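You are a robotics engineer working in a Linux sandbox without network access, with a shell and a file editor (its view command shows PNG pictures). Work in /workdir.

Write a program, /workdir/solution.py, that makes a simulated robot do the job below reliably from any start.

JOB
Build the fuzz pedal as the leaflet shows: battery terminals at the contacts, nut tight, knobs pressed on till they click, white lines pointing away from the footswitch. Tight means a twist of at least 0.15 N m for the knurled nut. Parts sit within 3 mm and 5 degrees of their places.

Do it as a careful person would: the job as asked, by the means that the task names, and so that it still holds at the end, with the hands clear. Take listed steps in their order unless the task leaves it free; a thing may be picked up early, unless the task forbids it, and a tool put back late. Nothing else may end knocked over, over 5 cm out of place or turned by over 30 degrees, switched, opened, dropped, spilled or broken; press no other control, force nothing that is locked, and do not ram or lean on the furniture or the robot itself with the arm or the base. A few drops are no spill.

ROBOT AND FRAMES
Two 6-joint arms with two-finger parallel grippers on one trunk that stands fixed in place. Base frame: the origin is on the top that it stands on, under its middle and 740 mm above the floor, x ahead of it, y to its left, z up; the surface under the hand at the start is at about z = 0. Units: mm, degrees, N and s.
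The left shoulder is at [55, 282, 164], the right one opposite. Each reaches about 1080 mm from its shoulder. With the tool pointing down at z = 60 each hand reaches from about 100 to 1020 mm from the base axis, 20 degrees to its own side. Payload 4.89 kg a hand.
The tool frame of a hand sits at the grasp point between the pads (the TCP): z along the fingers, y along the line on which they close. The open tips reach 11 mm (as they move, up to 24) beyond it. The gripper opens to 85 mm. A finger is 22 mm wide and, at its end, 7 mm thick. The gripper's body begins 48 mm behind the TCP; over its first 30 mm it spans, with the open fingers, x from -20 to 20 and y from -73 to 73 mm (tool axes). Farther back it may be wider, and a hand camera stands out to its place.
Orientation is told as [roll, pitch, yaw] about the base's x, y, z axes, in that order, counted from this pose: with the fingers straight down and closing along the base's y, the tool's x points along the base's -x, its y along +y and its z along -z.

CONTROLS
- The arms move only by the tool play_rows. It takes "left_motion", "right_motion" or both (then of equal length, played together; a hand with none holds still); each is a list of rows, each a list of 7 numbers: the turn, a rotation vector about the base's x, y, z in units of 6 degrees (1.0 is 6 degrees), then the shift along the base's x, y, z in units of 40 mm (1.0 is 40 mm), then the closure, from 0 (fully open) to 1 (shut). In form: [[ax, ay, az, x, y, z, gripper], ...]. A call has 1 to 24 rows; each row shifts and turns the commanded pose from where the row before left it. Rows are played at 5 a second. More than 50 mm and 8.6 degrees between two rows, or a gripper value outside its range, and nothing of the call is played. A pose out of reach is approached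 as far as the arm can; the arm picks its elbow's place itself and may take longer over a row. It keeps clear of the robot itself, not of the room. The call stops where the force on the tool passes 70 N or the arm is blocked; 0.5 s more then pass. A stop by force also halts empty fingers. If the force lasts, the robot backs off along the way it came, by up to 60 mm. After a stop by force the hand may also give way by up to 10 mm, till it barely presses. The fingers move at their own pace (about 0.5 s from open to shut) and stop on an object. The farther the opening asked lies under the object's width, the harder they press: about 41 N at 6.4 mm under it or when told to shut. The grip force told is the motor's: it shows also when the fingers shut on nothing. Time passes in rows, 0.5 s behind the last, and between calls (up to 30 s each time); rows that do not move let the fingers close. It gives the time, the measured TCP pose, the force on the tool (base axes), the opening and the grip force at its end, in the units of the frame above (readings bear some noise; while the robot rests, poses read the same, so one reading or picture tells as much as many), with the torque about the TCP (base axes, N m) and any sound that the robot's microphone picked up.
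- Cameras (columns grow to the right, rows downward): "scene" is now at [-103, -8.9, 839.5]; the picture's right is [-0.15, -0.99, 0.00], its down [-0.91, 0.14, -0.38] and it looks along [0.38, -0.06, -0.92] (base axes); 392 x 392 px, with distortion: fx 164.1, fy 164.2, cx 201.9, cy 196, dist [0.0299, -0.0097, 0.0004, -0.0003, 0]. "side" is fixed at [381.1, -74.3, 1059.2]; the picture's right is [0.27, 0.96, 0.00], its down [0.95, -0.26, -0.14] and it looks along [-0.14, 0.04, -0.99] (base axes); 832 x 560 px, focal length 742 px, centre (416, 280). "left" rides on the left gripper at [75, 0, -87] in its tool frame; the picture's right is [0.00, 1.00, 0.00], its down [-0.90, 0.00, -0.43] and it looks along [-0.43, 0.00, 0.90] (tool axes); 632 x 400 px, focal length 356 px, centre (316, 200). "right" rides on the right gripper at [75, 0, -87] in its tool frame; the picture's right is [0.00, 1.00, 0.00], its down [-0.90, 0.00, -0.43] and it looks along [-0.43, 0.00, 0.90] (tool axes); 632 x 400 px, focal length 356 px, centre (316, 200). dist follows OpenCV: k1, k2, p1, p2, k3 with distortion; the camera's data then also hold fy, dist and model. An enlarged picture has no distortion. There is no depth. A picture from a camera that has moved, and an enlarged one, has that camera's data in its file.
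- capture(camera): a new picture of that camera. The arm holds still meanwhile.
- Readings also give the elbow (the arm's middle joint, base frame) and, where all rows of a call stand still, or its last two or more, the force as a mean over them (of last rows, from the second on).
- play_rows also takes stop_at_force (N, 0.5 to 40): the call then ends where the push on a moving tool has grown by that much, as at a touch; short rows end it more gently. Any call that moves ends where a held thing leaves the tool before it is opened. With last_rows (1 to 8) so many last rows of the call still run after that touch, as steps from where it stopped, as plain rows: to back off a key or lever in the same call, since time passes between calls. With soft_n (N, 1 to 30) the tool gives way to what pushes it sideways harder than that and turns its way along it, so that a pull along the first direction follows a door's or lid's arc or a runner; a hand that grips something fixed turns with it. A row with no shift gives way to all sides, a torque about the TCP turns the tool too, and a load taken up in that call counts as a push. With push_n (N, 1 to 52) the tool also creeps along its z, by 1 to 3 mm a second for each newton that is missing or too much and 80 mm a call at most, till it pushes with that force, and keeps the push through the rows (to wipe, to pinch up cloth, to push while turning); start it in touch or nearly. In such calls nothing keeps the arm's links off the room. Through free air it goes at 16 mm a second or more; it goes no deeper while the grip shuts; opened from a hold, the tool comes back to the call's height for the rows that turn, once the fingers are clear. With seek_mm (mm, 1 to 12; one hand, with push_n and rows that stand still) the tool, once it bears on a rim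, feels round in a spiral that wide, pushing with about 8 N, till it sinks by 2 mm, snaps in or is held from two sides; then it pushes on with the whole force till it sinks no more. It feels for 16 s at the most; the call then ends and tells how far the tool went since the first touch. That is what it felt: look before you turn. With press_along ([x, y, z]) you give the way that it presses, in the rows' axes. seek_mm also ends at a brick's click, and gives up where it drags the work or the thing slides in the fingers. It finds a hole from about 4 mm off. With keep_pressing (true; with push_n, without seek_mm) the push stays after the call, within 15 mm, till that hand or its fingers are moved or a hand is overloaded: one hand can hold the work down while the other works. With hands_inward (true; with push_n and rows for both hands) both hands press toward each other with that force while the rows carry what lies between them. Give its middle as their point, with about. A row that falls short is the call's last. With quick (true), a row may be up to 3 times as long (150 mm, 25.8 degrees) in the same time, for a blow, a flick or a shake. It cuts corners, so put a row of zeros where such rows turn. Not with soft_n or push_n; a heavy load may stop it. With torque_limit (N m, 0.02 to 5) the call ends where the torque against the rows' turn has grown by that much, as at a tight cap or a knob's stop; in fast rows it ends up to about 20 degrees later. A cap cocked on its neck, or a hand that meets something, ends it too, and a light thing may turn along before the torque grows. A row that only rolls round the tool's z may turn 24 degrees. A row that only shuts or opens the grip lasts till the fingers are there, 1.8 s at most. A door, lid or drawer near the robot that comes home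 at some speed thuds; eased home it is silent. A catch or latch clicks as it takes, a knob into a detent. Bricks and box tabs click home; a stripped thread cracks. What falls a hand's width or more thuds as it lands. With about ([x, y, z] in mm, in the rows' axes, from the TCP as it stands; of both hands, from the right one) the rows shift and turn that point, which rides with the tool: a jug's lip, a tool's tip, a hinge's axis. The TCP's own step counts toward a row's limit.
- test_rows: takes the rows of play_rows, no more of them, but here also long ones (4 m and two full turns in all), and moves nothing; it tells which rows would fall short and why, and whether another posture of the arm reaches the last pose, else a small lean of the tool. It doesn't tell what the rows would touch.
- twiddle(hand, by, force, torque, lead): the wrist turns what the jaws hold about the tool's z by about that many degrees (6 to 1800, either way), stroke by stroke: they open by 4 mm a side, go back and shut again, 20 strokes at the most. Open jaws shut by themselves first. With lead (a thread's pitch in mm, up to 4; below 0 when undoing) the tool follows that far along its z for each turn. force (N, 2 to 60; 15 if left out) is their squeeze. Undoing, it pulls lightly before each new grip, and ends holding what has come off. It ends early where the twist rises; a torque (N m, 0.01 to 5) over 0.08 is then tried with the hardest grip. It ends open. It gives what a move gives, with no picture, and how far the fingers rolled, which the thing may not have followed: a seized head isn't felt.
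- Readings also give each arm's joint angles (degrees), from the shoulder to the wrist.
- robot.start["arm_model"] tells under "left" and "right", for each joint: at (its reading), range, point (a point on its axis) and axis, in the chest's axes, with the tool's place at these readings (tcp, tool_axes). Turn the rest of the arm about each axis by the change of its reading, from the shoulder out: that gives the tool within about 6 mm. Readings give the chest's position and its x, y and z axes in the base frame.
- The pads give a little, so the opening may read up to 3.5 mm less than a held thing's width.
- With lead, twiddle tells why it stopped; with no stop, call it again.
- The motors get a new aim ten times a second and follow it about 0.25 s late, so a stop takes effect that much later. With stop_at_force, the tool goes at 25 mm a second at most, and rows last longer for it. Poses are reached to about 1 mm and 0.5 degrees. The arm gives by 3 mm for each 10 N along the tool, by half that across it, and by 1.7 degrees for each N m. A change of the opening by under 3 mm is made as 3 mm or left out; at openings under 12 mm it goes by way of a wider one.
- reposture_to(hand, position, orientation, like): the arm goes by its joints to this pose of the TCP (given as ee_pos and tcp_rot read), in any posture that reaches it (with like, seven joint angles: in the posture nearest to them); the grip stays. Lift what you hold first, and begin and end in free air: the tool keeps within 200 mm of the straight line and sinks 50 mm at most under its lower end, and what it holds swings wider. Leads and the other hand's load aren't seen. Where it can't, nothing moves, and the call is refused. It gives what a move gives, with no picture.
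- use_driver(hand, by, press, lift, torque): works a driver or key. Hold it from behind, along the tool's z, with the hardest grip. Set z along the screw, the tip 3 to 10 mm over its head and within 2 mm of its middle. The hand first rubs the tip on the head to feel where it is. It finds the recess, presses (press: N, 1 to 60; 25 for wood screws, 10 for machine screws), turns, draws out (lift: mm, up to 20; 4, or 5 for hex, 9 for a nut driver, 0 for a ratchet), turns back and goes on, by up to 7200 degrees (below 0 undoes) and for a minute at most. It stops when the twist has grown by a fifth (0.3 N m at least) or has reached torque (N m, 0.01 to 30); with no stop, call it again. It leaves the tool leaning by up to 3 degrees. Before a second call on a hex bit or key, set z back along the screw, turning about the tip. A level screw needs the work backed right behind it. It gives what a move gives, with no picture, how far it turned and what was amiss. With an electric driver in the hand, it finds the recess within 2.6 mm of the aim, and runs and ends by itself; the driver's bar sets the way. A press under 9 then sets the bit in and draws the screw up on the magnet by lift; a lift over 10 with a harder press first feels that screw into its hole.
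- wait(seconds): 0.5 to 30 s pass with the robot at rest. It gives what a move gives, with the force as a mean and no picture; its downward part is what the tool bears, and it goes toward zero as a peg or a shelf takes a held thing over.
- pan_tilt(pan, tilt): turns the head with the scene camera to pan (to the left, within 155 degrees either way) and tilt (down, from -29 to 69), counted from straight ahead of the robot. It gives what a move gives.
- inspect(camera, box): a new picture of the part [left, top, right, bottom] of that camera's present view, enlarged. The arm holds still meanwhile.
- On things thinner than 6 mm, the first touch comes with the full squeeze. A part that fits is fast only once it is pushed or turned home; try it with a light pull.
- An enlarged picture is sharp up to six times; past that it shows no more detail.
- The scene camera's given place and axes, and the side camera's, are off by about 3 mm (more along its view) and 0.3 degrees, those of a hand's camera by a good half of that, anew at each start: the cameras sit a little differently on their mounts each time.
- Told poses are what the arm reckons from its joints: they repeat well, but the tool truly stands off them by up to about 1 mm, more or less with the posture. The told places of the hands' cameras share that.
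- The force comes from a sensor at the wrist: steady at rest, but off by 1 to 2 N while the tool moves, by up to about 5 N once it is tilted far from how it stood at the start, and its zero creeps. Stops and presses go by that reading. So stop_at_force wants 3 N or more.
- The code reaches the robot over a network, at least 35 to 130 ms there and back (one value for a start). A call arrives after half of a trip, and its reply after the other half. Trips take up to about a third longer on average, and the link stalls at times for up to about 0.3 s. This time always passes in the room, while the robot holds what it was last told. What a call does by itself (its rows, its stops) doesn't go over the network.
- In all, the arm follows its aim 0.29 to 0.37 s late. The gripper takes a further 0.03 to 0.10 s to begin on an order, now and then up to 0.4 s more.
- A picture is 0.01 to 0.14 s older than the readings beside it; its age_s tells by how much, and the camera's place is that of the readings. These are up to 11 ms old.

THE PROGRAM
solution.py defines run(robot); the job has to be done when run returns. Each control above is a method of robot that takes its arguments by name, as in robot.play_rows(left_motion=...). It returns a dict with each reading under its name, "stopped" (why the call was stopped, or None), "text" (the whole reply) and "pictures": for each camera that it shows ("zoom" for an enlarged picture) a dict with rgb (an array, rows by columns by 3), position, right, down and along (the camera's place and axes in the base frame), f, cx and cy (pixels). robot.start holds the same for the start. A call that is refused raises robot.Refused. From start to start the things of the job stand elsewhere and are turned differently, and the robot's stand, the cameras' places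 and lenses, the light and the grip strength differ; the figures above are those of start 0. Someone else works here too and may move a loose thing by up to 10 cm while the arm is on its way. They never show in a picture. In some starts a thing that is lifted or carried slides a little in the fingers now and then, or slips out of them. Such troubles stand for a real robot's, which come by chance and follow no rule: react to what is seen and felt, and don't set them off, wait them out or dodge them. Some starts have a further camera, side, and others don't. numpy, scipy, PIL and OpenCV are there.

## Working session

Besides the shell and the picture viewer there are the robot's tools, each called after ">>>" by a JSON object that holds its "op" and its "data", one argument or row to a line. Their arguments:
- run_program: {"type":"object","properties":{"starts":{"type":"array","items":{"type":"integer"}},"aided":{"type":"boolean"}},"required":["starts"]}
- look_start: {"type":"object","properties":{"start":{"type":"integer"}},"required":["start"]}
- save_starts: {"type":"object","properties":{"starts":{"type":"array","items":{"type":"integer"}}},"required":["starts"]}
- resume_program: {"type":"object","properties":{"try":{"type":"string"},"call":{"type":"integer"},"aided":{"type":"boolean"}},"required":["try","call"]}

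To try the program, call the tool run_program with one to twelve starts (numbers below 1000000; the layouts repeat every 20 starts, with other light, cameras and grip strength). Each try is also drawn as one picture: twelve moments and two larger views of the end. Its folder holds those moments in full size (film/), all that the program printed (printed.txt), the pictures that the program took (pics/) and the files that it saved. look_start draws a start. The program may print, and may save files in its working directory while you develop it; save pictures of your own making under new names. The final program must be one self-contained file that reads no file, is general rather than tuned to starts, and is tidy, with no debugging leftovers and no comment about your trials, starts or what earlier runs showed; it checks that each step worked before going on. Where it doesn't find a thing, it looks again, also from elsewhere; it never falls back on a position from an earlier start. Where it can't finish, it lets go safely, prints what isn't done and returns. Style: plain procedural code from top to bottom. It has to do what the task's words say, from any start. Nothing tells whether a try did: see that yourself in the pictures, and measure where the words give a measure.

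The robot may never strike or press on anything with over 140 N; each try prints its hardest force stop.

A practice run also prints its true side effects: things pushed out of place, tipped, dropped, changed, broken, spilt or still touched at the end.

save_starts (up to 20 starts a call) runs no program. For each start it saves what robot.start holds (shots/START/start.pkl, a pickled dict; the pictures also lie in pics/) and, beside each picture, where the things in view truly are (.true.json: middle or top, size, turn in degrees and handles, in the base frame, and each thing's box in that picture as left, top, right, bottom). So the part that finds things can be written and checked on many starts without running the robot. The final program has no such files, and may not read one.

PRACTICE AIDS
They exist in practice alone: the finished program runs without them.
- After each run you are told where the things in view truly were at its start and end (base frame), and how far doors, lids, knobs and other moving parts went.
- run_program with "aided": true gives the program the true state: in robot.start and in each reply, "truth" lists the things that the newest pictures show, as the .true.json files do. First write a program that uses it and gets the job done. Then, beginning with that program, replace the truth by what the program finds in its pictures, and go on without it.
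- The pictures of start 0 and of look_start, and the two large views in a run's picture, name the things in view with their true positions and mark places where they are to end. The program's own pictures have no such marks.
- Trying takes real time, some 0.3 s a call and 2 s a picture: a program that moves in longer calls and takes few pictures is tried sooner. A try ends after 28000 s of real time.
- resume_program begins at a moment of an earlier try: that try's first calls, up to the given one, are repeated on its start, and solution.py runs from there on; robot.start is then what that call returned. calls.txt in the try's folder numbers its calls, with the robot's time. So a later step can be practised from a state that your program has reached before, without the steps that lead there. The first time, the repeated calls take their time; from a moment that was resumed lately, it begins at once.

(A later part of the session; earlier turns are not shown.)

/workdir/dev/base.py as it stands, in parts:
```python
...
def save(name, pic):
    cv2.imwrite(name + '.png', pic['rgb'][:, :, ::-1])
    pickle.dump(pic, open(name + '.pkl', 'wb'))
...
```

```bash
cd /workdir && ls runs/054_start216/pics/*.png | awk -F/ '{print $NF}' | tr '\n' ' ' | fold -w 200; echo; sed -n '/^def pick/,$p' src/p5_task.py | head -420
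```

```text
000_left.png 000_right.png 000_scene.png 000_side.png 012_zoom.png 013_zoom.png 017_left.png 018_zoom.png 019_zoom.png 020_zoom.png 021_zoom.png 022_zoom.png 025_left.png 026_zoom.png 027_zoom.png 031
_left.png 032_zoom.png 033_zoom.png 034_zoom.png 037_left.png 038_zoom.png 042_left.png 045_left.png 054_zoom.png 055_zoom.png 060_zoom.png 064_zoom.png 067_zoom.png 072_zoom.png 073_zoom.png 076_zoom
.png 077_zoom.png 089_zoom.png 090_zoom.png 095_zoom.png 100_zoom.png 102_zoom.png 108_zoom.png 109_zoom.png 112_zoom.png 113_zoom.png 125_zoom.png 127_zoom.png 133_zoom.png 138_zoom.png 140_zoom.png 
153_zoom.png 158_zoom.png 160_zoom.png 164_zoom.png 165_zoom.png 169_zoom.png 170_zoom.png 173_zoom.png 174_zoom.png 177_zoom.png 178_zoom.png 191_zoom.png 192_zoom.png 201_zoom.png 206_zoom.png 208_z
oom.png 212_zoom.png 213_zoom.png 216_zoom.png 217_zoom.png 226_zoom.png 227_zoom.png 233_zoom.png 236_zoom.png 261_zoom.png 264_zoom.png 290_zoom.png 293_zoom.png 310_zoom.png 313_zoom.png 340_zoom.p
ng 341_zoom.png 345_zoom.png 350_zoom.png 352_zoom.png 361_left.png 364_left.png 367_left.png 370_left.png 373_left.png 376_left.png 380_zoom.png 383_zoom.png 386_zoom.png 389_zoom.png 392_zoom.png 39
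6_zoom.png 401_zoom.png 403_zoom.png 415_left.png 418_left.png 421_left.png 424_left.png 427_left.png 430_left.png 433_zoom.png 436_zoom.png 439_zoom.png 442_zoom.png 445_zoom.png 451_zoom.png 455_zoo
m.png 457_zoom.png 461_zoom.png 462_zoom.png 465_zoom.png 466_zoom.png 475_zoom.png 476_zoom.png 487_zoom.png 488_zoom.png 492_zoom.png 496_zoom.png 498_zoom.png 508_left.png 511_left.png 514_left.png
 517_left.png 520_left.png 523_left.png 526_zoom.png 529_zoom.png 532_zoom.png 535_zoom.png 538_zoom.png 543_zoom.png 547_zoom.png 549_zoom.png 560_left.png 563_left.png 566_left.png 570_left.png 573_
left.png 576_left.png 579_zoom.png 582_zoom.png 585_zoom.png 588_zoom.png 591_zoom.png 600_zoom.png 604_zoom.png 606_zoom.png 617_right.png 620_right.png 623_right.png 626_right.png 629_right.png 632_
right.png 636_zoom.png 639_zoom.png 642_zoom.png 645_zoom.png 648_zoom.png 652_zoom.png 656_zoom.png 658_zoom.png 662_zoom.png 663_zoom.png 666_zoom.png 667_zoom.png 676_zoom.png 677_zoom.png 688_zoom
.png 689_zoom.png 694_zoom.png 698_zoom.png 700_zoom.png 704_zoom.png 705_zoom.png 709_zoom.png 710_zoom.png 718_zoom.png 719_zoom.png 730_zoom.png 731_zoom.png 
def pick_up(hand, part, grip, width, opening):
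    """Takes the part, looking again on the way down, and measures how it sits in the hand."""
    planned = part["pose"]
    part["tried"].append((hand, grip))
    set_width(hand, opening)
    if not travel(hand, backed(planned @ grip, HOVER), then=[planned @ grip]) or not still_there(hand, part):
        return False
    if np.any(np.greater(gap(planned, part["pose"]), (6, 12))):
        return False
    aimed = part["pose"]
    if move(hand, backed(aimed @ grip, 45)) and move(hand, backed(aimed @ grip, 30), 5, stop_at_force=6):
        if not move(hand, aimed @ grip, 3, stop_at_force=6):
            move(hand, backed(state["aim"][hand], 1))
    if gap(state["aim"][hand], aimed @ grip)[0] < 5 and still_there(hand, part) and gap(aimed, part["pose"])[0] < 2.5:
        set_width(hand, 0)
        part["left_at"] = aimed[:2, 3]
        if abs(reading(hand, "width") - width) < 4.5:
            pose = examine(hand, part, [part["pose"]], leeway_of(part), grid(3, 1, LEVEL))
            if pose is not None:
                part["pose"], part["in_hand"], state["held"] = None, inv(measured(hand)) @ pose, part
                move(hand, raised(state["aim"][hand], 12), 4)
                return True
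        set_width(hand, opening)
    move(hand, backed(state["aim"][hand], HOVER))
    return False


def leeway_aloft(part):
    """How a held or mounted part may sit otherwise than thought. One picture tells no more than a small one's height."""
    return (0.1, 0.1, 3, 0.1, 0.1, 4) if part["name"] in SMALL else (1, 1, 3, 2, 2, 3)


def check_hold(hand):
    """Whether the part is still in the hand. If it has slid in the fingers, its pose there is corrected."""
    part, tool = state["held"], measured(hand)
    if not holds(hand):
        return False
    if part["name"] in SMALL:
        poses = [tool @ part["in_hand"] @ frame(yaw=yaw) for yaw in TURNS[part["name"]]]
    else:
        poses = [tool @ frame(part["in_hand"][:3, 3], turn=(0, lean, 0)) @ frame(turn=turn_of(part["in_hand"]))
                 for lean in (0, -4, 4, -8, 8)]
    pose = examine(hand, part, poses, leeway_aloft(part), grid(8, 1, [tool[:3, 2]]))
    if pose is not None and np.any(np.greater(gap(tool @ part["in_hand"], pose), (1.2, 1.5))):
        part["in_hand"] = inv(tool) @ pose
    return pose is not None


def push_down(hand, force, poses, **options):
    """Presses with that force through the poses, then eases off. It gives the readings under the push."""
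    play(hand, poses, give=10, push_n=force, press_along=[0, 0, -1], **options)
    pressed = state["reading"]
    state["aim"][hand] = raised(measured(hand), -0.4 * max(reading(hand, "contact_force")[2], 0))
    play(hand, [raised(measured(hand), 0.3)], give=10)
    return pressed


def approach(hand, goal):
    """Goes gently to the goal, and tells whether the tool came near it before it touched anything."""
    move(hand, goal, 3, stop_at_force=4)
    return gap(state["aim"][hand], goal)[0] < 6


def rise(hand, height):
    """Lifts the tool off what it has touched."""
    move(hand, raised(state["aim"][hand], height), give=10)
    state["aim"][hand] = measured(hand)


def space_around(spots, without=None):
    """How far each of these places on the bench is from the nearest thing."""
    return cKDTree(np.vstack([things(without), state["leaflets"].data[::7]])[:, :2]).query(spots[:, :2])[0]


def free_spots():
    """Places on the bench that both hands reach, those with most room around them first."""
    spots = grid(90, 30, LEVEL) + (300, 0, 0)
    return spots[np.argsort(-space_around(spots))][:4]


def set_down(hand, depth):
    """Lowers the held part by that much at most, till it stands on something, and lets go of it.

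    If it is not in the hand any more, or is let go leaning, it counts as missing.
    """
    part = state["held"]
    if holds(hand):
        move(hand, raised(state["aim"][hand], -depth), 2, stop_at_force=4, give=10)
    pose = measured(hand) @ part["in_hand"]
    if holds(hand) and np.all(np.less(gap(pose, levelled(part, pose)), (6, 13))):
        part["pose"] = levelled(part, pose)
    let_go(hand, min(max(reading(hand, "width") + 16, 30), OPEN))
    rise(hand, HOVER)


def put_down(hand, goal):
    """Sets the held part down on the bench at that pose, if there is room for the hand."""
    tool = goal @ inv(state["held"]["in_hand"])
    if min(room(hand, [tool], reading(hand, "width"))) > -3 and travel(hand, raised(tool, 50), then=[tool]):
        set_down(hand, 56)


def put_aside(hand):
    """Frees the hand by setting its part down: at a free spot and level if that can be done, and else where it is."""
    part = state["held"]
    for level, spot, turn in product((True, False), free_spots(), (0, 60, -60)):
        if state["held"] and holds(hand):
            pose = measured(hand) @ part["in_hand"]
            put_down(hand, frame(spot, turn) @ resting(part, turn_of(levelled(part, pose) if level else pose)))
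    if state["held"]:
        set_down(hand, state["aim"][hand][2, 3] - 20)


def leaning(grips):
    """The grips, also with the tool leaning about its fingertips, so shifted that their lower corner holds the part as low."""
    found = []
    for (grip, width, worse), lean in product(grips, (0, -13, 13, -25, 25, -38, 38)):
        tips, sine = frame((0, 0, tip_reach(width))), np.sin(np.radians(lean))
        found.append((grip @ tips @ frame((10 * sine, 0, -11 * abs(sine)), turn=(0, lean, 0)) @ inv(tips), width, worse))
    return found


def grips_across(part, line):
    """The grips from above on a part that has fallen over, with the jaws closing along that level line."""
    pose = levelled(part, part["pose"])
    points = apply(pose, part["skin"])
    width, yaw = np.ptp(points @ line), np.degrees(np.arctan2(-line[0], line[1]))
    place = (*middle_of(part, pose)[:2], max(2, points[:, 2].max() - 35) + tip_reach(width))
    return [(inv(pose) @ tool_pose(place, yaw + half), width, half / 30) for half in (0, 180)]


def righting(part):
    """For a part that has fallen over: the grips on it and how it is then laid down, to turn it up and to carry it as it lies.

    It is turned about the jaws' line, far enough to fall the rest of the way. One that lies upside down
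    comes to lie on its side, and if it is round, the line is taken that leaves the fingers most room.
    """
    if part["name"] in SMALL and tilt_of(part["pose"]) > 135:
        part["pose"] = max((part["pose"] @ frame(yaw=yaw) for yaw in range(0, 180, 15)),
                           key=lambda pose: cdist(apply(pose, [(0, -22, 0), (0, 22, 0)]), things(part)).min())
    pose = levelled(part, part["pose"])
    line, turns = (np.cross(pose[:3, 2], UP), [70]) if tilt_of(pose) < 135 else (pose[:3, int(size_of(part) < 60)], [80, -80])
    turned = grips_across(part, line), [resting(part, turn_of(frame(turn=turn * line) @ pose)) for turn in turns]
    carried = grips_across(part, line) + grips_across(part, np.cross(line, UP)), [resting(part, turn_of(pose))]
    return [turned, carried]


def shift_part(part, yaw):
    """Brings a part to a free spot, turned as near to that yaw as a hand can.

    One that has fallen over is turned up: where it lies if there is room, and else on the way. If it is hard
    to get at, it is first carried into the open. If no grip suits it, it is to be looked at anew.
    """
    ways, spots = [(GRIPS[part["name"]], [frame(yaw=yaw)])], list(free_spots())
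    if toppled(part["pose"]):
        ways, here = righting(part), middle_of(part, part["pose"]) * (1, 1, 0)
        if space_around(here[None], part)[0] > 35 + 0.6 * size_of(part):
            spots.insert(0, here)
        elif len(part["tried"]) > 1:
            ways.reverse()
    for grips, lies in ways:
        shallow = [(backed(grip, 0.3 * np.ptp(part["skin"][:, 2])), width, worse + 6) for grip, width, worse in grips]
        goals = [frame(spot, turn) @ lie for turn in (0, 45, -45, 90, -90, 135, -135, 180) for spot in spots for lie in lies]
        for goal, hand, *grip in plans(part, goals, leaning(grips + shallow))[:1]:
            if work_with(hand) and pick_up(hand, part, *grip):
                put_down(hand, goal)
                put_aside(hand)
                part["tried"].clear()
            return
    part["pose"] = None


# ---------------------------------------------------------------------------------------------
# The pedal
# ---------------------------------------------------------------------------------------------

STEPS = [("battery", frame((0, 19, 5.6))), ("board", frame((0, 21, 24.6))), ("shell", frame((0, 0, 5.6))),
         ("nut", frame((0, SWITCH_Y, 38.6))), *[("knob", frame((x, y + 21, 41.3))) for x, y in POTS]]

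# How far above its seat a part is still clear of the pedal, and how far above it comes to rest before it is fastened.
HEIGHTS = {"battery": (14, 0), "board": (10, 0), "shell": (57, 0), "nut": (24, 5.3), "knob": (17, 0.8)}
NUT_GAP, NUT_PUSH = 18.0, 53.0


def mount(part, seat):
    """Counts the part as a piece of the pedal on that seat, or as missing if seat is None."""
    part["pose"], part["seat"] = None, seat
    solids, patch = SHAPES["chassis"], PATCHES["chassis"]
    for name in ("battery", "board", "shell", "nut", "knob"):
        for piece in state["parts"]:
            if piece["name"] == name and piece["seat"] is not None:
                if name == "shell":
                    solids = [s for s in solids if s["mid"][2] + s["half"][2] > 39]
                if name in ("board", "shell"):
                    patch = (*piece["patch"][:2], apply(piece["seat"], piece["patch"][2]))
                solids = solids + shifted(piece["solids"], piece["seat"][:3, 3])
    state["pedal"].update(solids=solids, skin=skin(solids), patch=patch)


def see_pedal(hand, tool):
    """Measures the pedal's pose with the hand turned as given, after finding it again if it has been moved."""
    for _ in range(3):
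        there = locate("chassis") and travel(hand, vantage(hand, state["pedal"], tool))
        if state["pedal"]["pose"] is None or (state["held"] and not holds(hand)):
            break
        if there and still_there(hand, state["pedal"]):
            return True
    return False


def confirm_pedal(hand):
    """Whether the pedal is seen in its place from close by. Its pose is refined if so."""
    pedal = state["pedal"]
    pose = examine(hand, pedal, [pedal["pose"]], (0.3, 0.3, 0.02, 0.02, 0.02, 0.3), grid(2, 1, LEVEL))
    pedal["pose"] = pedal["pose"] if pose is None else pose
    return pose is not None


def put_on(hand, seat):
    """Lowers the held part onto its seat and lets go of it there. If it catches on the way, it is eased in with a soft hand.

    A nut that slides past the start of its thread is upside down.
    """
    part, pedal = state["held"], state["pedal"]
    clear, rest = HEIGHTS[part["name"]]

    def seated_tool(miss=(0, 0)):
        return pedal["pose"] @ seat @ frame((*miss, 0)) @ inv(part["in_hand"])

    for attempt, miss in enumerate(((0, 0), (0, 0), (0.8, 0), (-0.8, 0), (0, 0.8), (0, -0.8))):
        if attempt < 2 and not (see_pedal(hand, seated_tool()) and check_hold(hand)):
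            return False
        if not travel(hand, raised(seated_tool(), clear + 6), then=[seated_tool()]) or not check_hold(hand):
            return False
        if not confirm_pedal(hand) and attempt == 0:
            continue
        tool = seated_tool(miss)
        move(hand, raised(tool, clear))
        touched = not move(hand, raised(tool, -4), 1.5, stop_at_force=4, give=10)
        if touched and holds(hand) and 2.5 < measured(hand)[2, 3] - tool[2, 3] - rest < 10:
            push_down(hand, 8, [state["aim"][hand]] * 10, soft_n=1)
        above = measured(hand)[2, 3] - tool[2, 3] - rest
        if part["name"] == "nut" and holds(hand) and above < -3:
            part["in_hand"] = part["in_hand"] @ frame((0, 0, 9.2), turn=(0, 180, 0))
            rise(hand, clear + 6)
            return False
        if not holds(hand) or (touched and above < (8 if part["name"] in SMALL else 2.5)):
            if holds(hand) and part["name"] not in SMALL:
                push_down(hand, 10, [state["aim"][hand]] * 6)
            let_go(hand, reading(hand, "width") + 8)
            rise(hand, 35)
            set_width(hand, OPEN)
            return True
        rise(hand, tool[2, 3] + clear + 6 - state["aim"][hand][2, 3])
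    return False


def sits(hand, part, seat, turn_allowed):
    """Whether the part is seen to sit on that seat. It then counts as a piece of the pedal, and else as loose.

    The height of a small part is not judged here: the touch tells that better than a picture.
    """
    before = state["pedal"]["pose"]
    mount(part, seat)
    found = see_pedal(hand, state["aim"][hand])
    mount(part, None)
    if not found:
        state["pedal"]["pose"] = before
        return False
    place = state["pedal"]["pose"] @ seat
    poses = [place @ frame(yaw=yaw) for yaw in TURNS.get(part["name"], [0])]
    shifts = grid(3, 1, [UP] if part["name"] in SMALL else np.eye(3))
    part["pose"] = examine(hand, part, poses, leeway_aloft(part), shifts)
    if part["pose"] is None:
        return False
    off = inv(place) @ part["pose"]
    lifted = 0 if part["name"] in SMALL else np.abs(apply(off, part["skin"]) - part["skin"])[:, 2].max()
    if norm(off[:2, 3]) > 2.5 or lifted > 4.5 or abs(yaw_of(off)) > turn_allowed:
        return False
    mount(part, seat)
    return True


def on_nut(seat, yaw, height):
    """The tool's pose with its fingertips on top of the nut, when that stands so high above its seat."""
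    return tool_pose(apply(state["pedal"]["pose"] @ seat, (0, 0, height + 9.2 + tip_reach(NUT_GAP))), yaw)


def free_turn(hand, seat):
    """The yaws, in clockwise order, of the widest turn that the hand can make on the nut."""
    arm = posture(hand, on_nut(seat, 0, 0))
    widest, stretch = [], []
    for yaw in np.arange(150, -151, -10) + (arm["heading"] if arm else 0):
        clear = room(hand, [on_nut(seat, yaw, 0), on_nut(seat, yaw, 30)], NUT_GAP)[0] > 2
        stretch = stretch + [yaw] if clear else []
        widest = max(widest, stretch, key=len)
    return widest[:29]


def over_nut(hand, nut, seat, yaw, height):
    """Measures the pedal anew and brings the fingertips to just above the nut."""
    mount(nut, raised(seat, height))
    rise(hand, 25)
    set_width(hand, NUT_GAP)
    for attempt in range(3):
        if (see_pedal(hand, on_nut(seat, yaw, height)) and travel(hand, on_nut(seat, yaw, 22))
                and (confirm_pedal(hand) or attempt > 0)
                and move(hand, on_nut(seat, yaw, 18)) and approach(hand, on_nut(seat, yaw, height + 3))):
            return True
    return False


def run_down(hand, nut, seat, yaws):
    """Spins the nut down its thread, stroke by stroke, till it bears on the shell."""
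    sweep, height = yaws[0] - yaws[-1], HEIGHTS["nut"][1]
    angles = np.linspace(0, sweep, int(sweep / 14.01) + 2)[1:]
    for stroke in range(int(4000 / sweep)):
        if stroke % 3 == 0 and not over_nut(hand, nut, seat, yaws[0], height):
            return False
        move(hand, on_nut(seat, yaws[0], height + 3))
        start = state["aim"][hand]
        pressed = push_down(hand, 23, [start] * 4 + [start @ frame(yaw=angle) for angle in angles], torque_limit=0.1)
        height = np.clip(pressed[hand + "_ee_pos"][2] - on_nut(seat, 0, 0)[2, 3], 0, HEIGHTS["nut"][1])
        rise(hand, 4)
        if pressed["stopped"] and height < 1.8:
            return True
    return False


def twist_hard(hand, seat, yaw, inward):
    """One slow stroke under a hard push. It gives the twists that the nut bore, less the friction from that push.

    The arm's own spring makes the push. It would also carry the tool outward, so the tool is drawn inward as much.
    """
    move(hand, on_nut(seat, yaw, 3))
    depth, steady, twists = 12.0, True, []
    for _ in range(2):
        pressed = frame(depth * (0.24 * inward - UP)) @ on_nut(seat, yaw, 0)
        steady = steady and play(hand, glide(hand, state["aim"][hand], pressed, 2) + [pressed] * 2, give=30)
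        depth = min(depth * NUT_PUSH / max(reading(hand, "contact_force")[2], 1), 24)
    for angles in np.split(np.arange(2, 50, 2), [12, 16, 20]):
        steady = steady and play(hand, [pressed @ frame(yaw=angle) for angle in angles], give=30)
        twists += [reading(hand, "ft_torque")[2] - 0.003 * reading(hand, "contact_force")[2]] if steady else []
    move(hand, on_nut(seat, yaw_of(measured(hand) @ DOWN), 3), 12, give=10)
    return twists


def tighten(hand, nut, seat):
    """Screws the nut down and tight with the two fingertips pressed on its top, either side of the button.

    The push holds the pedal still, and lets the fingers twist harder than a grip on the nut's rim would.
    """
    yaws = free_turn(hand, seat)
    if len(yaws) < 6 or not run_down(hand, nut, seat, yaws):
        return False
    inward = np.r_[(60, 420 * SIDE[hand]) - on_nut(seat, 0, 0)[:2, 3], 0]
    inward /= norm(inward)
    yaw = max(yaws[:-5], key=lambda yaw: abs(frame(yaw=yaw - 20)[:3, 0] @ inward))
    good = 0
    for stroke in range(9):
        if stroke % 3 == 0:
            if not over_nut(hand, nut, seat, yaw, 0):
                return False
            set_width(hand, NUT_GAP - 4.2)
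        good += max(twist_hard(hand, seat, yaw, inward), default=0) > 0.17
        if good == 2:
            break
    set_width(hand, NUT_GAP)
    rise(hand, 30)
    set_width(hand, OPEN)
    return good > 0


def press_on(hand, knob, seat):
    """Presses the knob down with the shut fingers till it clicks."""
    top = apply(state["pedal"]["pose"] @ seat, (0, 0, knob["skin"][:, 2].max() + tip_reach(0)))
    above, clicks = tool_pose(top + 4 * UP, yaw_of(state["aim"][hand] @ DOWN)), state["clicks"]
    set_width(hand, 0)
    if travel(hand, raised(above, 14)) and approach(hand, above):
        for force in (24, 32, 42):
            if state["clicks"] == clicks:
                push_down(hand, force, [state["aim"][hand]] * 10)
    rise(hand, 30)
    set_width(hand, OPEN)
    return state["clicks"] > clicks


def bring(name, seat):
    """One try to lay a part of that name on its seat. It gives the part that it went for, and whether that sits there.

    A part that has fallen over is seen to first, and so is one that no hand can bring there straight.
    """
    goal, grips = state["pedal"]["pose"] @ seat, GRIPS[name]
    if all(min(room_at(hand, None, goal @ grip, width + 6)) < 0 for hand in SIDE for grip, width, _ in grips):
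        grips = leaning(grips)
    fallen = [part for part in known(name) if toppled(part["pose"])]
    ways = [] if fallen else [(part, plan[1:]) for part in known(name) for plan in plans(part, [goal], grips)[:1]]
    if not ways:
        part = min(fallen or known(name), key=lambda part: len(part["tried"]))
        shift_part(part, yaw_of(goal))
        return part, False
    part, (hand, grip, *jaws) = min(ways, key=lambda way: (way[0]["pose"][2, 3] < 20, way[1][0] != state["hand"],
                                                           gap(way[0]["pose"], goal)[0]))
    if not (work_with(hand) and pick_up(hand, part, grip, *jaws)):
        return part, False
    if not put_on(hand, seat):
        put_aside(hand)
        return part, False
    return part, sits(hand, part, raised(seat, HEIGHTS[name][1]), {"nut": 180, "knob": 2.5}.get(name, 4))


def available(name):
    """The parts of that name whose place is known, after a search for any that has been lost."""
    for part in missing():
        if part["name"] == name and part["left_at"] is not None:
            hunt(part, OVERVIEWS)
    if not locate(name):
        hunt(next(part for part in missing() if part["name"] == name), OVERVIEWS + CLOSER_VIEWS)
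    return known(name)
```

```bash
cd /workdir && python3 - <<'EOF'
import glob,os
from PIL import Image, ImageDraw
fs=[f for f in sorted(glob.glob('runs/054_start216/pics/*_zoom.png')) if 335<=int(os.path.basename(f)[:3])<=680]
print(len(fs))
n=10; w=190
W=Image.new('RGB',(n*w,w*((len(fs)+n-1)//n)))
for i,f in enumerate(fs):
    im=Image.open(f).convert('RGB'); im.thumbnail((w,w)); ImageDraw.Draw(im).text((2,2),os.path.basename(f)[:3],fill=(255,255,0)); W.paste(im,((i%n)*w,(i//n)*w))
W.save('dev/m216.png')
EOF
```

```text
62
```

View /workdir/dev/m216.png

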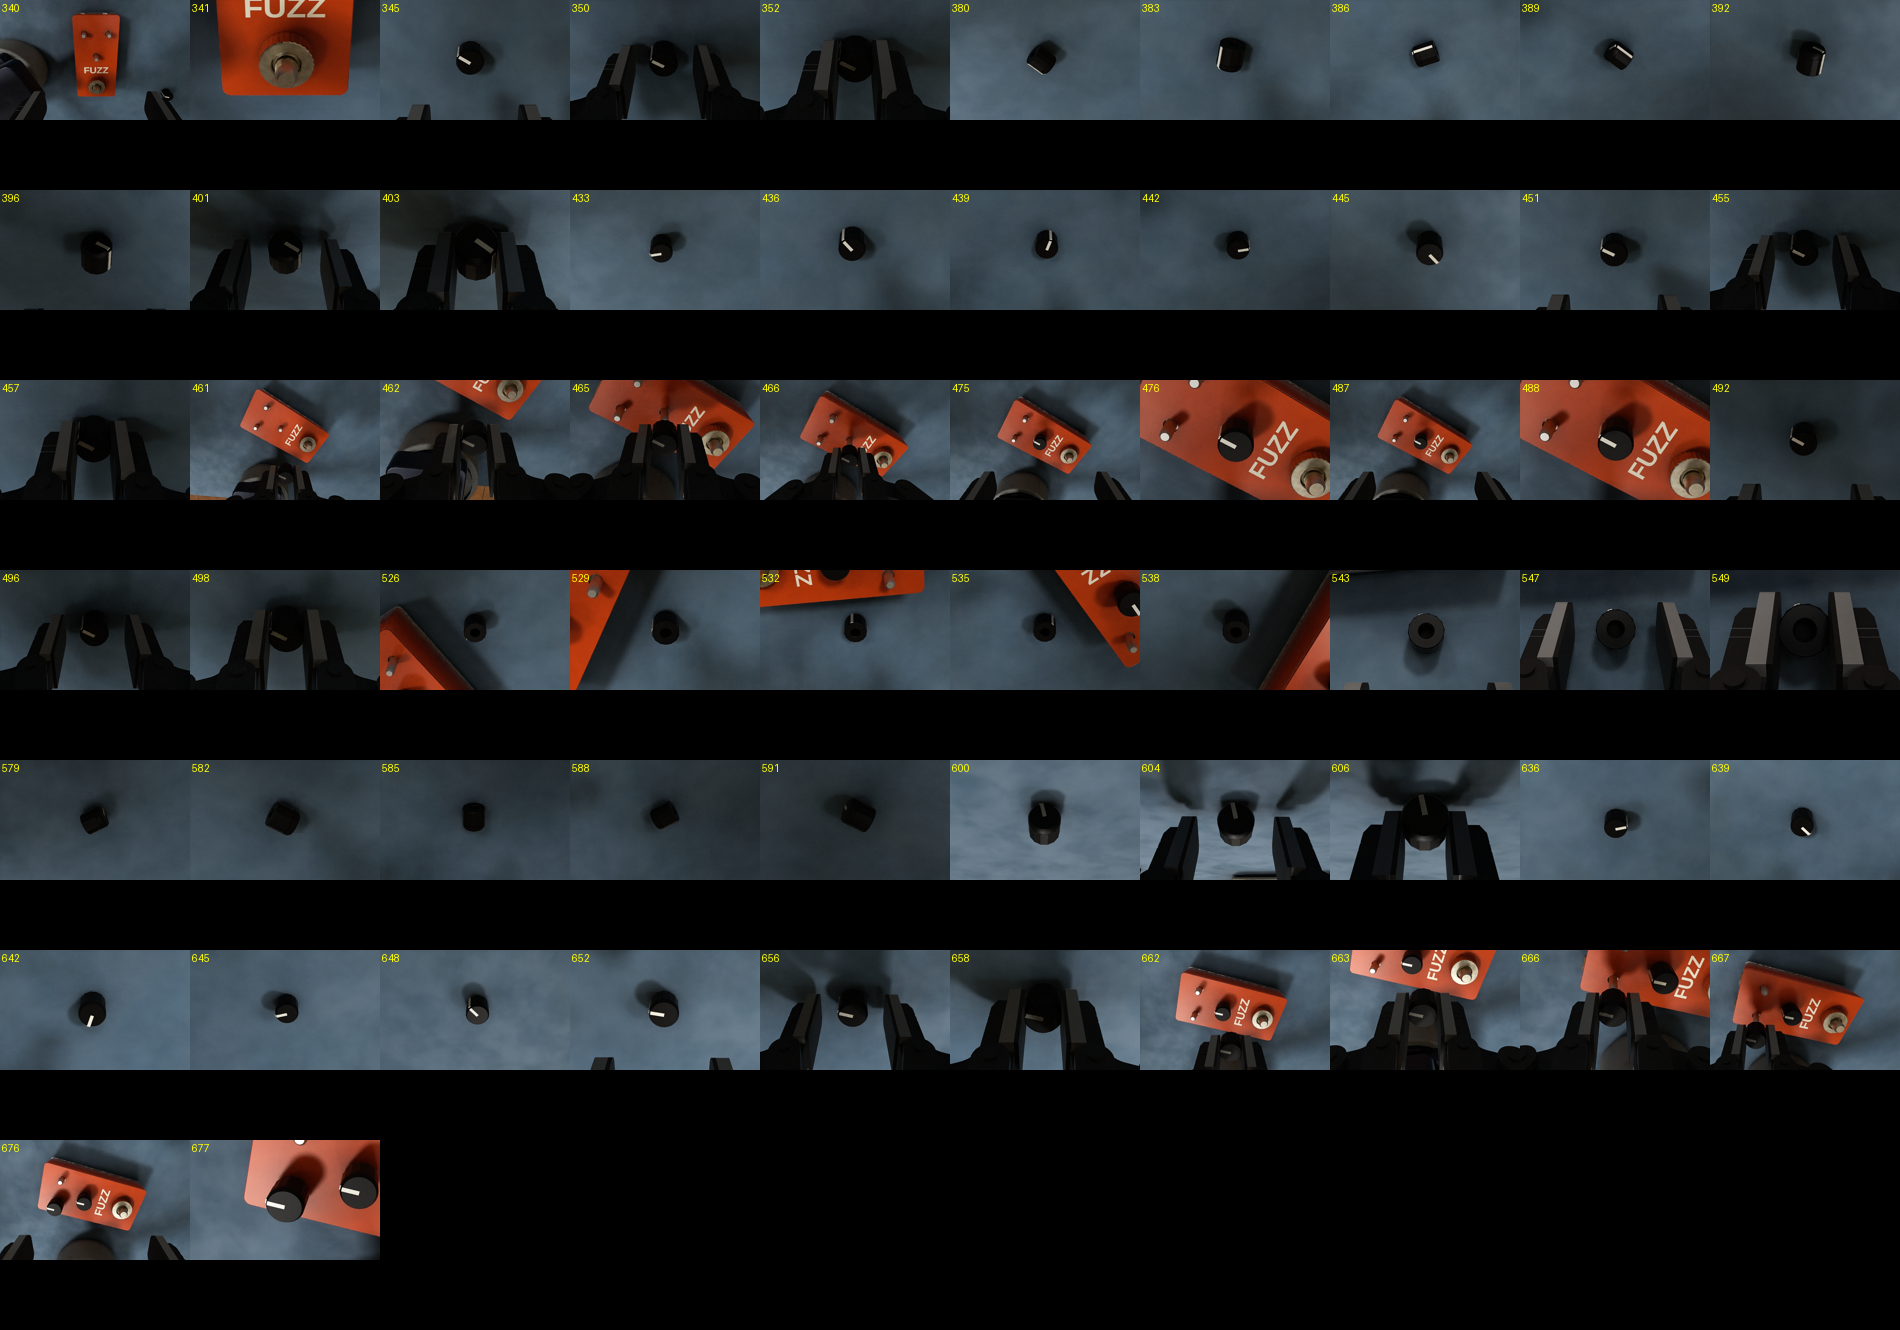

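```bash
cd /workdir && for s in 210 211 212 213 214 215 216 217 218 219 220 221; do echo $s: $(ls runs/054_start$s/pics/*.png | awk -F/ '{print $NF}' | grep -v zoom | grep -v '^000' | sed 's/_left.png/L/; s/_right.png/R/'); done
python3 - <<'EOF'
import glob,os
from PIL import Image, ImageDraw
fs=[f for f in sorted(glob.glob('runs/054_start212/pics/*_zoom.png'))]
print(len(fs))
n=12; w=158;h=104
W=Image.new('RGB',(n*w,h*((len(fs)+n-1)//n)))
for i,f in enumerate(fs):
    im=Image.open(f).convert('RGB'); im.thumbnail((w,h)); ImageDraw.Draw(im).text((2,2),os.path.basename(f)[:3],fill=(255,255,0)); W.paste(im,((i%n)*w,(i//n)*h))
W.save('dev/m212.png')
EOF
```

```text
210: 018L 027L 035L 041L 045L 049L
211: 017L 028L 033L 037L 040L 043L
212: 017L 025L 033L 036L 039L 043L 068R 075R 080R 087R 090R 095R 466L 469L 472L 476L 479L 482L
213: 017L 023L 032L 035L 040L 043L
214: 017L 025L 033L 039L 043L 046L
215: 017L 024L 033L 040L 044L 047L
216: 017L 025L 031L 037L 042L 045L 361L 364L 367L 370L 373L 376L 415L 418L 421L 424L 427L 430L 508L 511L 514L 517L 520L 523L 560L 563L 566L 570L 573L 576L 617R 620R 623R 626R 629R 632R
217: 017L 027L 034L 038L 041L 046L
218: 017L 031L 036L 039L 043L 046L 312L 317L 321L 325L 328L 331L
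219: 017L 024L 035L 040L 043L 047L
220: 017L 025L 034L 039L 043L 046L
221: 017L 026L 034L 040L 044L 047L
112
```

View /workdir/dev/m212.png

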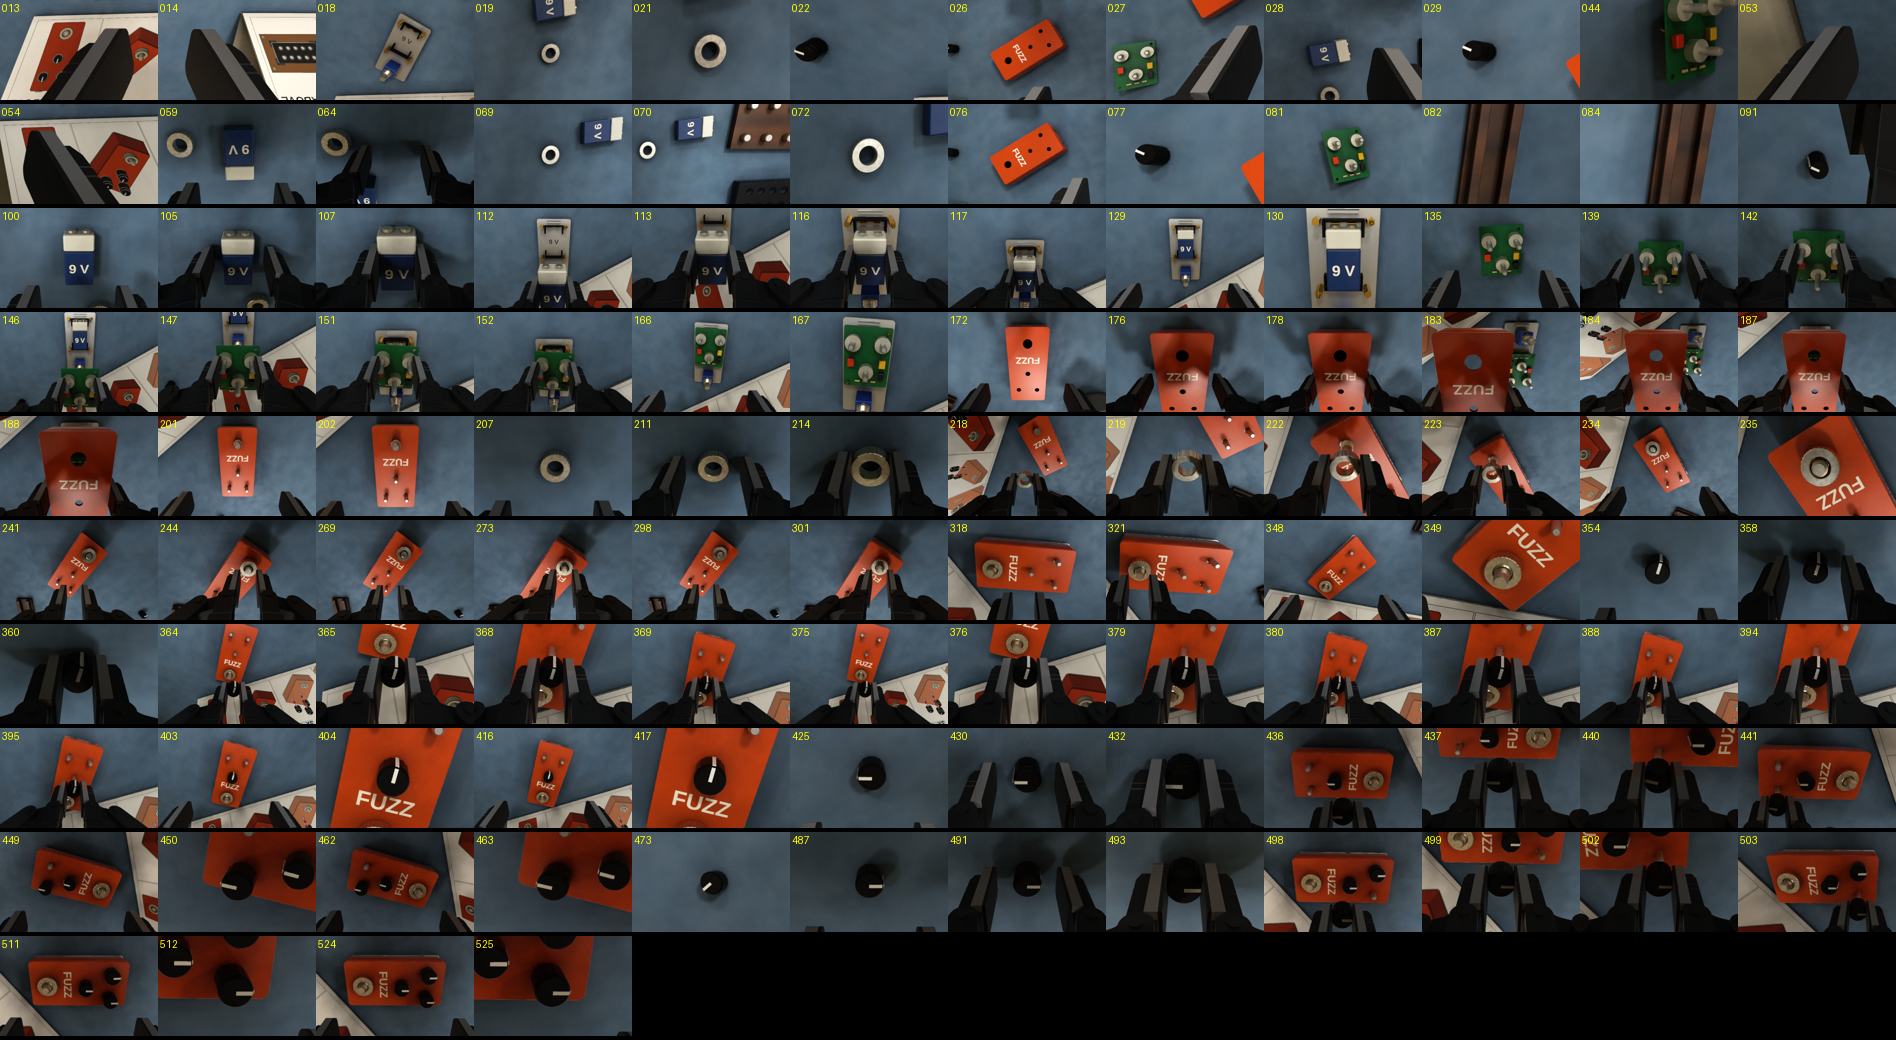

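>>> {"op": "run_program", "data": {
  "starts": [222,223,224,225,226,227,228,229]
}}

```text
start 222: the program ran to its end; ended at 517 s after 389 calls; force stops 0; side effects: none; picture: runs/055_start222/film.png
truly, at the start (base frame, mm): pedal chassis middle [449.0, 113.0, 29.0], turned -160.0 degrees; block battery middle [333.0, 178.0, 9.0], turned -79.0 degrees; circuit board middle [220.0, -89.0, 22.0], turned 131.0 degrees; pedal shell middle [362.0, -332.0, 16.0], turned -169.0 degrees; knurled nut middle [357.0, 55.0, 5.0], turned 7.0 degrees; pointer knob middle [223.0, -352.0, 8.0], turned -62.0 degrees; pointer knob middle [248.0, -223.0, 8.0], turned 22.0 degrees; pointer knob middle [301.0, -185.0, 8.0], turned -15.0 degrees; pedal leaflet middle [631.0, -75.0, 133.0], turned -89.0 degrees; pickup cover middle [378.0, 370.0, 10.0], turned -87.0 degrees; steel pole middle [293.0, 310.0, 17.0], turned -90.0 degrees; pickup leaflet middle [627.0, 560.0, 133.0], turned -90.0 degrees
truly, at the end (base frame, mm): pedal chassis middle [450.0, 114.0, 29.0], turned -164.0 degrees; block battery middle [456.0, 94.0, 15.0], turned -164.0 degrees; circuit board middle [456.0, 94.0, 40.0], turned -164.0 degrees; pedal shell middle [450.0, 114.0, 22.0], turned -164.0 degrees; knurled nut middle [439.0, 150.0, 43.0], turned -176.0 degrees; pointer knob middle [446.0, 73.0, 50.0], turned -163.0 degrees; pointer knob middle [475.0, 82.0, 50.0], turned -163.0 degrees; pointer knob middle [452.0, 106.0, 50.0], turned -163.0 degrees; board rest middle [262.0, -29.0, 8.0], turned -54.0 degrees; pedal leaflet middle [631.0, -75.0, 133.0], turned -89.0 degrees
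The pedal is built.

start 223: the program ran to its end; ended at 504 s after 427 calls; force stops 0; side effects: none; picture: runs/055_start223/film.png
truly, at the start (base frame, mm): pedal chassis middle [415.0, -68.0, 29.0], turned -79.0 degrees; block battery middle [159.0, 101.0, 9.0], turned -52.0 degrees; circuit board middle [411.0, 224.0, 15.0], turned -88.0 degrees; pedal shell middle [178.0, -135.0, 16.0], turned -95.0 degrees; knurled nut middle [220.0, 300.0, 5.0], turned 92.0 degrees; pointer knob middle [267.0, -121.0, 8.0], turned -106.0 degrees; pointer knob middle [300.0, -77.0, 8.0], turned -11.0 degrees; pointer knob middle [519.0, -224.0, 8.0], turned 143.0 degrees; pedal leaflet middle [627.0, 20.0, 133.0], turned -90.0 degrees; pickup leaflet middle [627.0, 660.0, 133.0], turned -90.0 degrees; pickup cover middle [378.0, 470.0, 10.0], turned -87.0 degrees; steel pole middle [293.0, 410.0, 17.0], turned -90.0 degrees; steel pole middle [293.0, 440.0, 17.0], turned -90.0 degrees; steel pole middle [293.0, 470.0, 17.0], turned -90.0 degrees; steel pole middle [293.0, 500.0, 17.0], turned -90.0 degrees; steel pole middle [293.0, 530.0, 17.0], turned -90.0 degrees
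truly, at the end (base frame, mm): pedal chassis middle [417.0, -67.0, 29.0], turned -80.0 degrees; block battery middle [438.0, -64.0, 15.0], turned -81.0 degrees; circuit board middle [438.0, -64.0, 40.0], turned -81.0 degrees; pedal shell middle [418.0, -67.0, 22.0], turned -80.0 degrees; knurled nut middle [380.0, -73.0, 43.0], turned -9.0 degrees; pointer knob middle [457.0, -76.0, 50.0], turned -81.0 degrees; pointer knob middle [425.0, -66.0, 50.0], turned -81.0 degrees; pointer knob middle [452.0, -46.0, 50.0], turned -81.0 degrees; board rest middle [303.0, 145.0, 8.0], turned -90.0 degrees; pedal leaflet middle [627.0, 20.0, 133.0], turned -90.0 degrees
The pedal is built.

start 224: the program ran to its end; ended at 624 s after 486 calls; force stops 0; side effects: none; picture: runs/055_start224/film.png
truly, at the start (base frame, mm): pedal chassis middle [187.0, -138.0, 29.0], turned 135.0 degrees; block battery middle [289.0, 192.0, 9.0], turned 141.0 degrees; circuit board middle [376.0, -139.0, 15.0], turned 3.0 degrees; pedal shell middle [375.0, -9.0, 16.0], turned 151.0 degrees; knurled nut middle [366.0, 251.0, 5.0], turned -110.0 degrees; pointer knob middle [290.0, -207.0, 8.0], turned -133.0 degrees; pointer knob middle [403.0, -332.0, 8.0], turned -94.0 degrees; pointer knob middle [334.0, -218.0, 8.0], turned -35.0 degrees; pedal leaflet middle [635.0, -14.0, 133.0], turned -90.0 degrees; board rest middle [303.0, 95.0, 8.0], turned -90.0 degrees
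truly, at the end (base frame, mm): pedal chassis middle [187.0, -140.0, 29.0], turned 133.0 degrees; block battery middle [172.0, -154.0, 15.0], turned 133.0 degrees; circuit board middle [172.0, -154.0, 40.0], turned 133.0 degrees; pedal shell middle [187.0, -140.0, 22.0], turned 133.0 degrees; knurled nut middle [215.0, -114.0, 43.0], turned 2.0 degrees; pointer knob middle [181.0, -146.0, 50.0], turned 133.0 degrees; pointer knob middle [149.0, -155.0, 50.0], turned 133.0 degrees; pointer knob middle [170.0, -177.0, 50.0], turned 133.0 degrees; board rest middle [303.0, 94.0, 8.0], turned -89.0 degrees; pedal leaflet middle [635.0, -14.0, 133.0], turned -90.0 degrees
The pedal is built.

start 225: the program ran to its end; ended at 669 s after 514 calls; force stops 0; side effects: none; picture: runs/055_start225/film.png
truly, at the start (base frame, mm): pedal chassis middle [181.0, 0.0, 29.0], turned 84.0 degrees; block battery middle [159.0, 211.0, 9.0], turned -139.0 degrees; circuit board middle [217.0, 97.0, 26.0], turned -27.0 degrees; pedal shell middle [329.0, -107.0, 16.0], turned -125.0 degrees; knurled nut middle [328.0, 152.0, 5.0], turned 150.0 degrees; pointer knob middle [153.0, -112.0, 8.0], turned 52.0 degrees; pointer knob middle [207.0, -311.0, 8.0], turned 178.0 degrees; pointer knob middle [309.0, -324.0, 8.0], turned -180.0 degrees; pedal leaflet middle [608.0, -36.0, 133.0], turned -88.0 degrees; pickup cover middle [378.0, 470.0, 10.0], turned -87.0 degrees; steel pole middle [293.0, 410.0, 17.0], turned -90.0 degrees; steel pole middle [293.0, 440.0, 17.0], turned -90.0 degrees; pickup leaflet middle [626.0, 660.0, 133.0], turned -90.0 degrees; steel pole middle [293.0, 470.0, 17.0], turned -90.0 degrees; steel pole middle [253.0, 410.0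, 17.0], turned -90.0 degrees; steel pole middle [293.0, 500.0, 17.0], turned -90.0 degrees
truly, at the end (base frame, mm): pedal chassis middle [183.0, 0.0, 29.0], turned 83.0 degrees; block battery middle [163.0, 2.0, 15.0], turned 83.0 degrees; circuit board middle [163.0, 2.0, 40.0], turned 83.0 degrees; pedal shell middle [183.0, 0.0, 22.0], turned 83.0 degrees; knurled nut middle [221.0, -5.0, 43.0], turned -147.0 degrees; pointer knob middle [176.0, 1.0, 50.0], turned 83.0 degrees; pointer knob middle [144.0, -11.0, 50.0], turned 83.0 degrees; pointer knob middle [148.0, 19.0, 50.0], turned 82.0 degrees; pedal leaflet middle [608.0, -36.0, 133.0], turned -88.0 degrees; board rest middle [230.0, 132.0, 8.0], turned -79.0 degrees
The pedal is built.

start 226: the program ran to its end; ended at 501 s after 387 calls; force stops 0; side effects: none; picture: runs/055_start226/film.png
truly, at the start (base frame, mm): pedal chassis middle [362.0, -55.0, 29.0], turned -116.0 degrees; block battery middle [167.0, 99.0, 9.0], turned -157.0 degrees; circuit board middle [358.0, 91.0, 26.0], turned 157.0 degrees; pedal shell middle [168.0, -145.0, 16.0], turned -53.0 degrees; knurled nut middle [381.0, 182.0, 5.0], turned 10.0 degrees; pointer knob middle [363.0, -313.0, 8.0], turned 92.0 degrees; pointer knob middle [360.0, -186.0, 8.0], turned 75.0 degrees; pointer knob middle [441.0, -209.0, 8.0], turned -166.0 degrees; pedal leaflet middle [554.0, 64.0, 133.0], turned -88.0 degrees; board rest middle [373.0, 56.0, 8.0], turned -114.0 degrees; pickup cover middle [378.0, 420.0, 10.0], turned -87.0 degrees
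truly, at the end (base frame, mm): pedal chassis middle [364.0, -57.0, 29.0], turned -116.0 degrees; block battery middle [382.0, -66.0, 15.0], turned -116.0 degrees; circuit board middle [383.0, -66.0, 40.0], turned -116.0 degrees; pedal shell middle [364.0, -58.0, 22.0], turned -116.0 degrees; knurled nut middle [330.0, -40.0, 43.0], turned -126.0 degrees; pointer knob middle [392.0, -87.0, 50.0], turned -117.0 degrees; pointer knob middle [372.0, -60.0, 50.0], turned -116.0 degrees; pointer knob middle [405.0, -60.0, 50.0], turned -117.0 degrees; board rest middle [372.0, 55.0, 8.0], turned -114.0 degrees; pedal leaflet middle [554.0, 64.0, 133.0], turned -88.0 degrees
The pedal is built.

start 227: the program ran to its end; ended at 530 s after 447 calls; force stops 0; side effects: none; picture: runs/055_start227/film.png
truly, at the start (base frame, mm): pedal chassis middle [393.0, -126.0, 29.0], turned -78.0 degrees; block battery middle [201.0, 165.0, 9.0], turned -50.0 degrees; circuit board middle [421.0, 210.0, 15.0], turned 64.0 degrees; pedal shell middle [242.0, -63.0, 16.0], turned 100.0 degrees; knurled nut middle [340.0, -23.0, 5.0], turned 92.0 degrees; pointer knob middle [151.0, -294.0, 8.0], turned -23.0 degrees; pointer knob middle [266.0, -223.0, 8.0], turned -3.0 degrees; pointer knob middle [373.0, -254.0, 8.0], turned 132.0 degrees; pedal leaflet middle [596.0, -15.0, 133.0], turned -94.0 degrees; pickup cover middle [378.0, 370.0, 10.0], turned -87.0 degrees; board rest middle [303.0, 45.0, 8.0], turned -90.0 degrees; steel pole middle [293.0, 310.0, 17.0], turned -90.0 degrees; steel pole middle [293.0, 340.0, 17.0], turned -90.0 degrees; steel pole middle [253.0, 310.0, 17.0], turned -90.0 degrees; steel pole middle [293.0, 370.0,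 17.0], turned -90.0 degrees
truly, at the end (base frame, mm): pedal chassis middle [393.0, -128.0, 29.0], turned -79.0 degrees; block battery middle [413.0, -124.0, 15.0], turned -78.0 degrees; circuit board middle [414.0, -124.0, 40.0], turned -79.0 degrees; pedal shell middle [393.0, -129.0, 22.0], turned -79.0 degrees; knurled nut middle [356.0, -135.0, 43.0], turned 18.0 degrees; pointer knob middle [433.0, -136.0, 50.0], turned -80.0 degrees; pointer knob middle [427.0, -106.0, 50.0], turned -79.0 degrees; pointer knob middle [401.0, -127.0, 50.0], turned -80.0 degrees; board rest middle [303.0, 45.0, 8.0], turned -90.0 degrees; pedal leaflet middle [596.0, -15.0, 133.0], turned -94.0 degrees
The pedal is built.

start 228: the program ran to its end; ended at 662 s after 537 calls; force stops 0; side effects: none; picture: runs/055_start228/film.png
truly, at the start (base frame, mm): pedal chassis middle [257.0, -87.0, 29.0], turned 57.0 degrees; block battery middle [251.0, 149.0, 9.0], turned -17.0 degrees; circuit board middle [103.0, 93.0, 15.0], turned -163.0 degrees; pedal shell middle [6.0, -125.0, 16.0], turned -120.0 degrees; knurled nut middle [326.0, 1.0, 5.0], turned 97.0 degrees; pointer knob middle [195.0, -185.0, 8.0], turned 64.0 degrees; pointer knob middle [110.0, -108.0, 8.0], turned 174.0 degrees; pointer knob middle [252.0, -198.0, 8.0], turned 23.0 degrees; pedal leaflet middle [514.0, -32.0, 133.0], turned -94.0 degrees
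truly, at the end (base frame, mm): pedal chassis middle [259.0, -89.0, 29.0], turned 56.0 degrees; block battery middle [243.0, -78.0, 15.0], turned 56.0 degrees; circuit board middle [242.0, -78.0, 40.0], turned 56.0 degrees; pedal shell middle [259.0, -90.0, 22.0], turned 56.0 degrees; knurled nut middle [291.0, -110.0, 43.0], turned 132.0 degrees; pointer knob middle [220.0, -80.0, 50.0], turned 56.0 degrees; pointer knob middle [236.0, -56.0, 50.0], turned 56.0 degrees; pointer knob middle [253.0, -85.0, 50.0], turned 57.0 degrees; pedal leaflet middle [514.0, -32.0, 133.0], turned -94.0 degrees; board rest middle [203.0, 45.0, 8.0], turned -90.0 degrees
The pedal is built.

start 229: the program ran to its end; ended at 593 s after 461 calls; force stops 0; side effects: none; picture: runs/055_start229/film.png
truly, at the start (base frame, mm): pedal chassis middle [149.0, -253.0, 29.0], turned -88.0 degrees; block battery middle [275.0, 245.0, 9.0], turned 103.0 degrees; circuit board middle [160.0, -130.0, 15.0], turned 16.0 degrees; pedal shell middle [320.0, 27.0, 16.0], turned -170.0 degrees; knurled nut middle [513.0, 234.0, 5.0], turned -105.0 degrees; pointer knob middle [276.0, -85.0, 8.0], turned -110.0 degrees; pointer knob middle [312.0, -206.0, 8.0], turned 15.0 degrees; pointer knob middle [414.0, -95.0, 8.0], turned 84.0 degrees; pedal leaflet middle [578.0, -19.0, 133.0], turned -97.0 degrees; board rest middle [303.0, 145.0, 8.0], turned -90.0 degrees
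truly, at the end (base frame, mm): pedal chassis middle [150.0, -255.0, 29.0], turned -87.0 degrees; block battery middle [170.0, -255.0, 15.0], turned -87.0 degrees; circuit board middle [171.0, -254.0, 40.0], turned -87.0 degrees; pedal shell middle [150.0, -256.0, 22.0], turned -87.0 degrees; knurled nut middle [112.0, -257.0, 43.0], turned 148.0 degrees; pointer knob middle [187.0, -238.0, 50.0], turned -88.0 degrees; pointer knob middle [158.0, -255.0, 50.0], turned -87.0 degrees; pointer knob middle [188.0, -268.0, 50.0], turned -87.0 degrees; pedal leaflet middle [578.0, -19.0, 133.0], turned -97.0 degrees; board rest middle [303.0, 145.0, 8.0], turned -90.0 degrees
The pedal is built.
```

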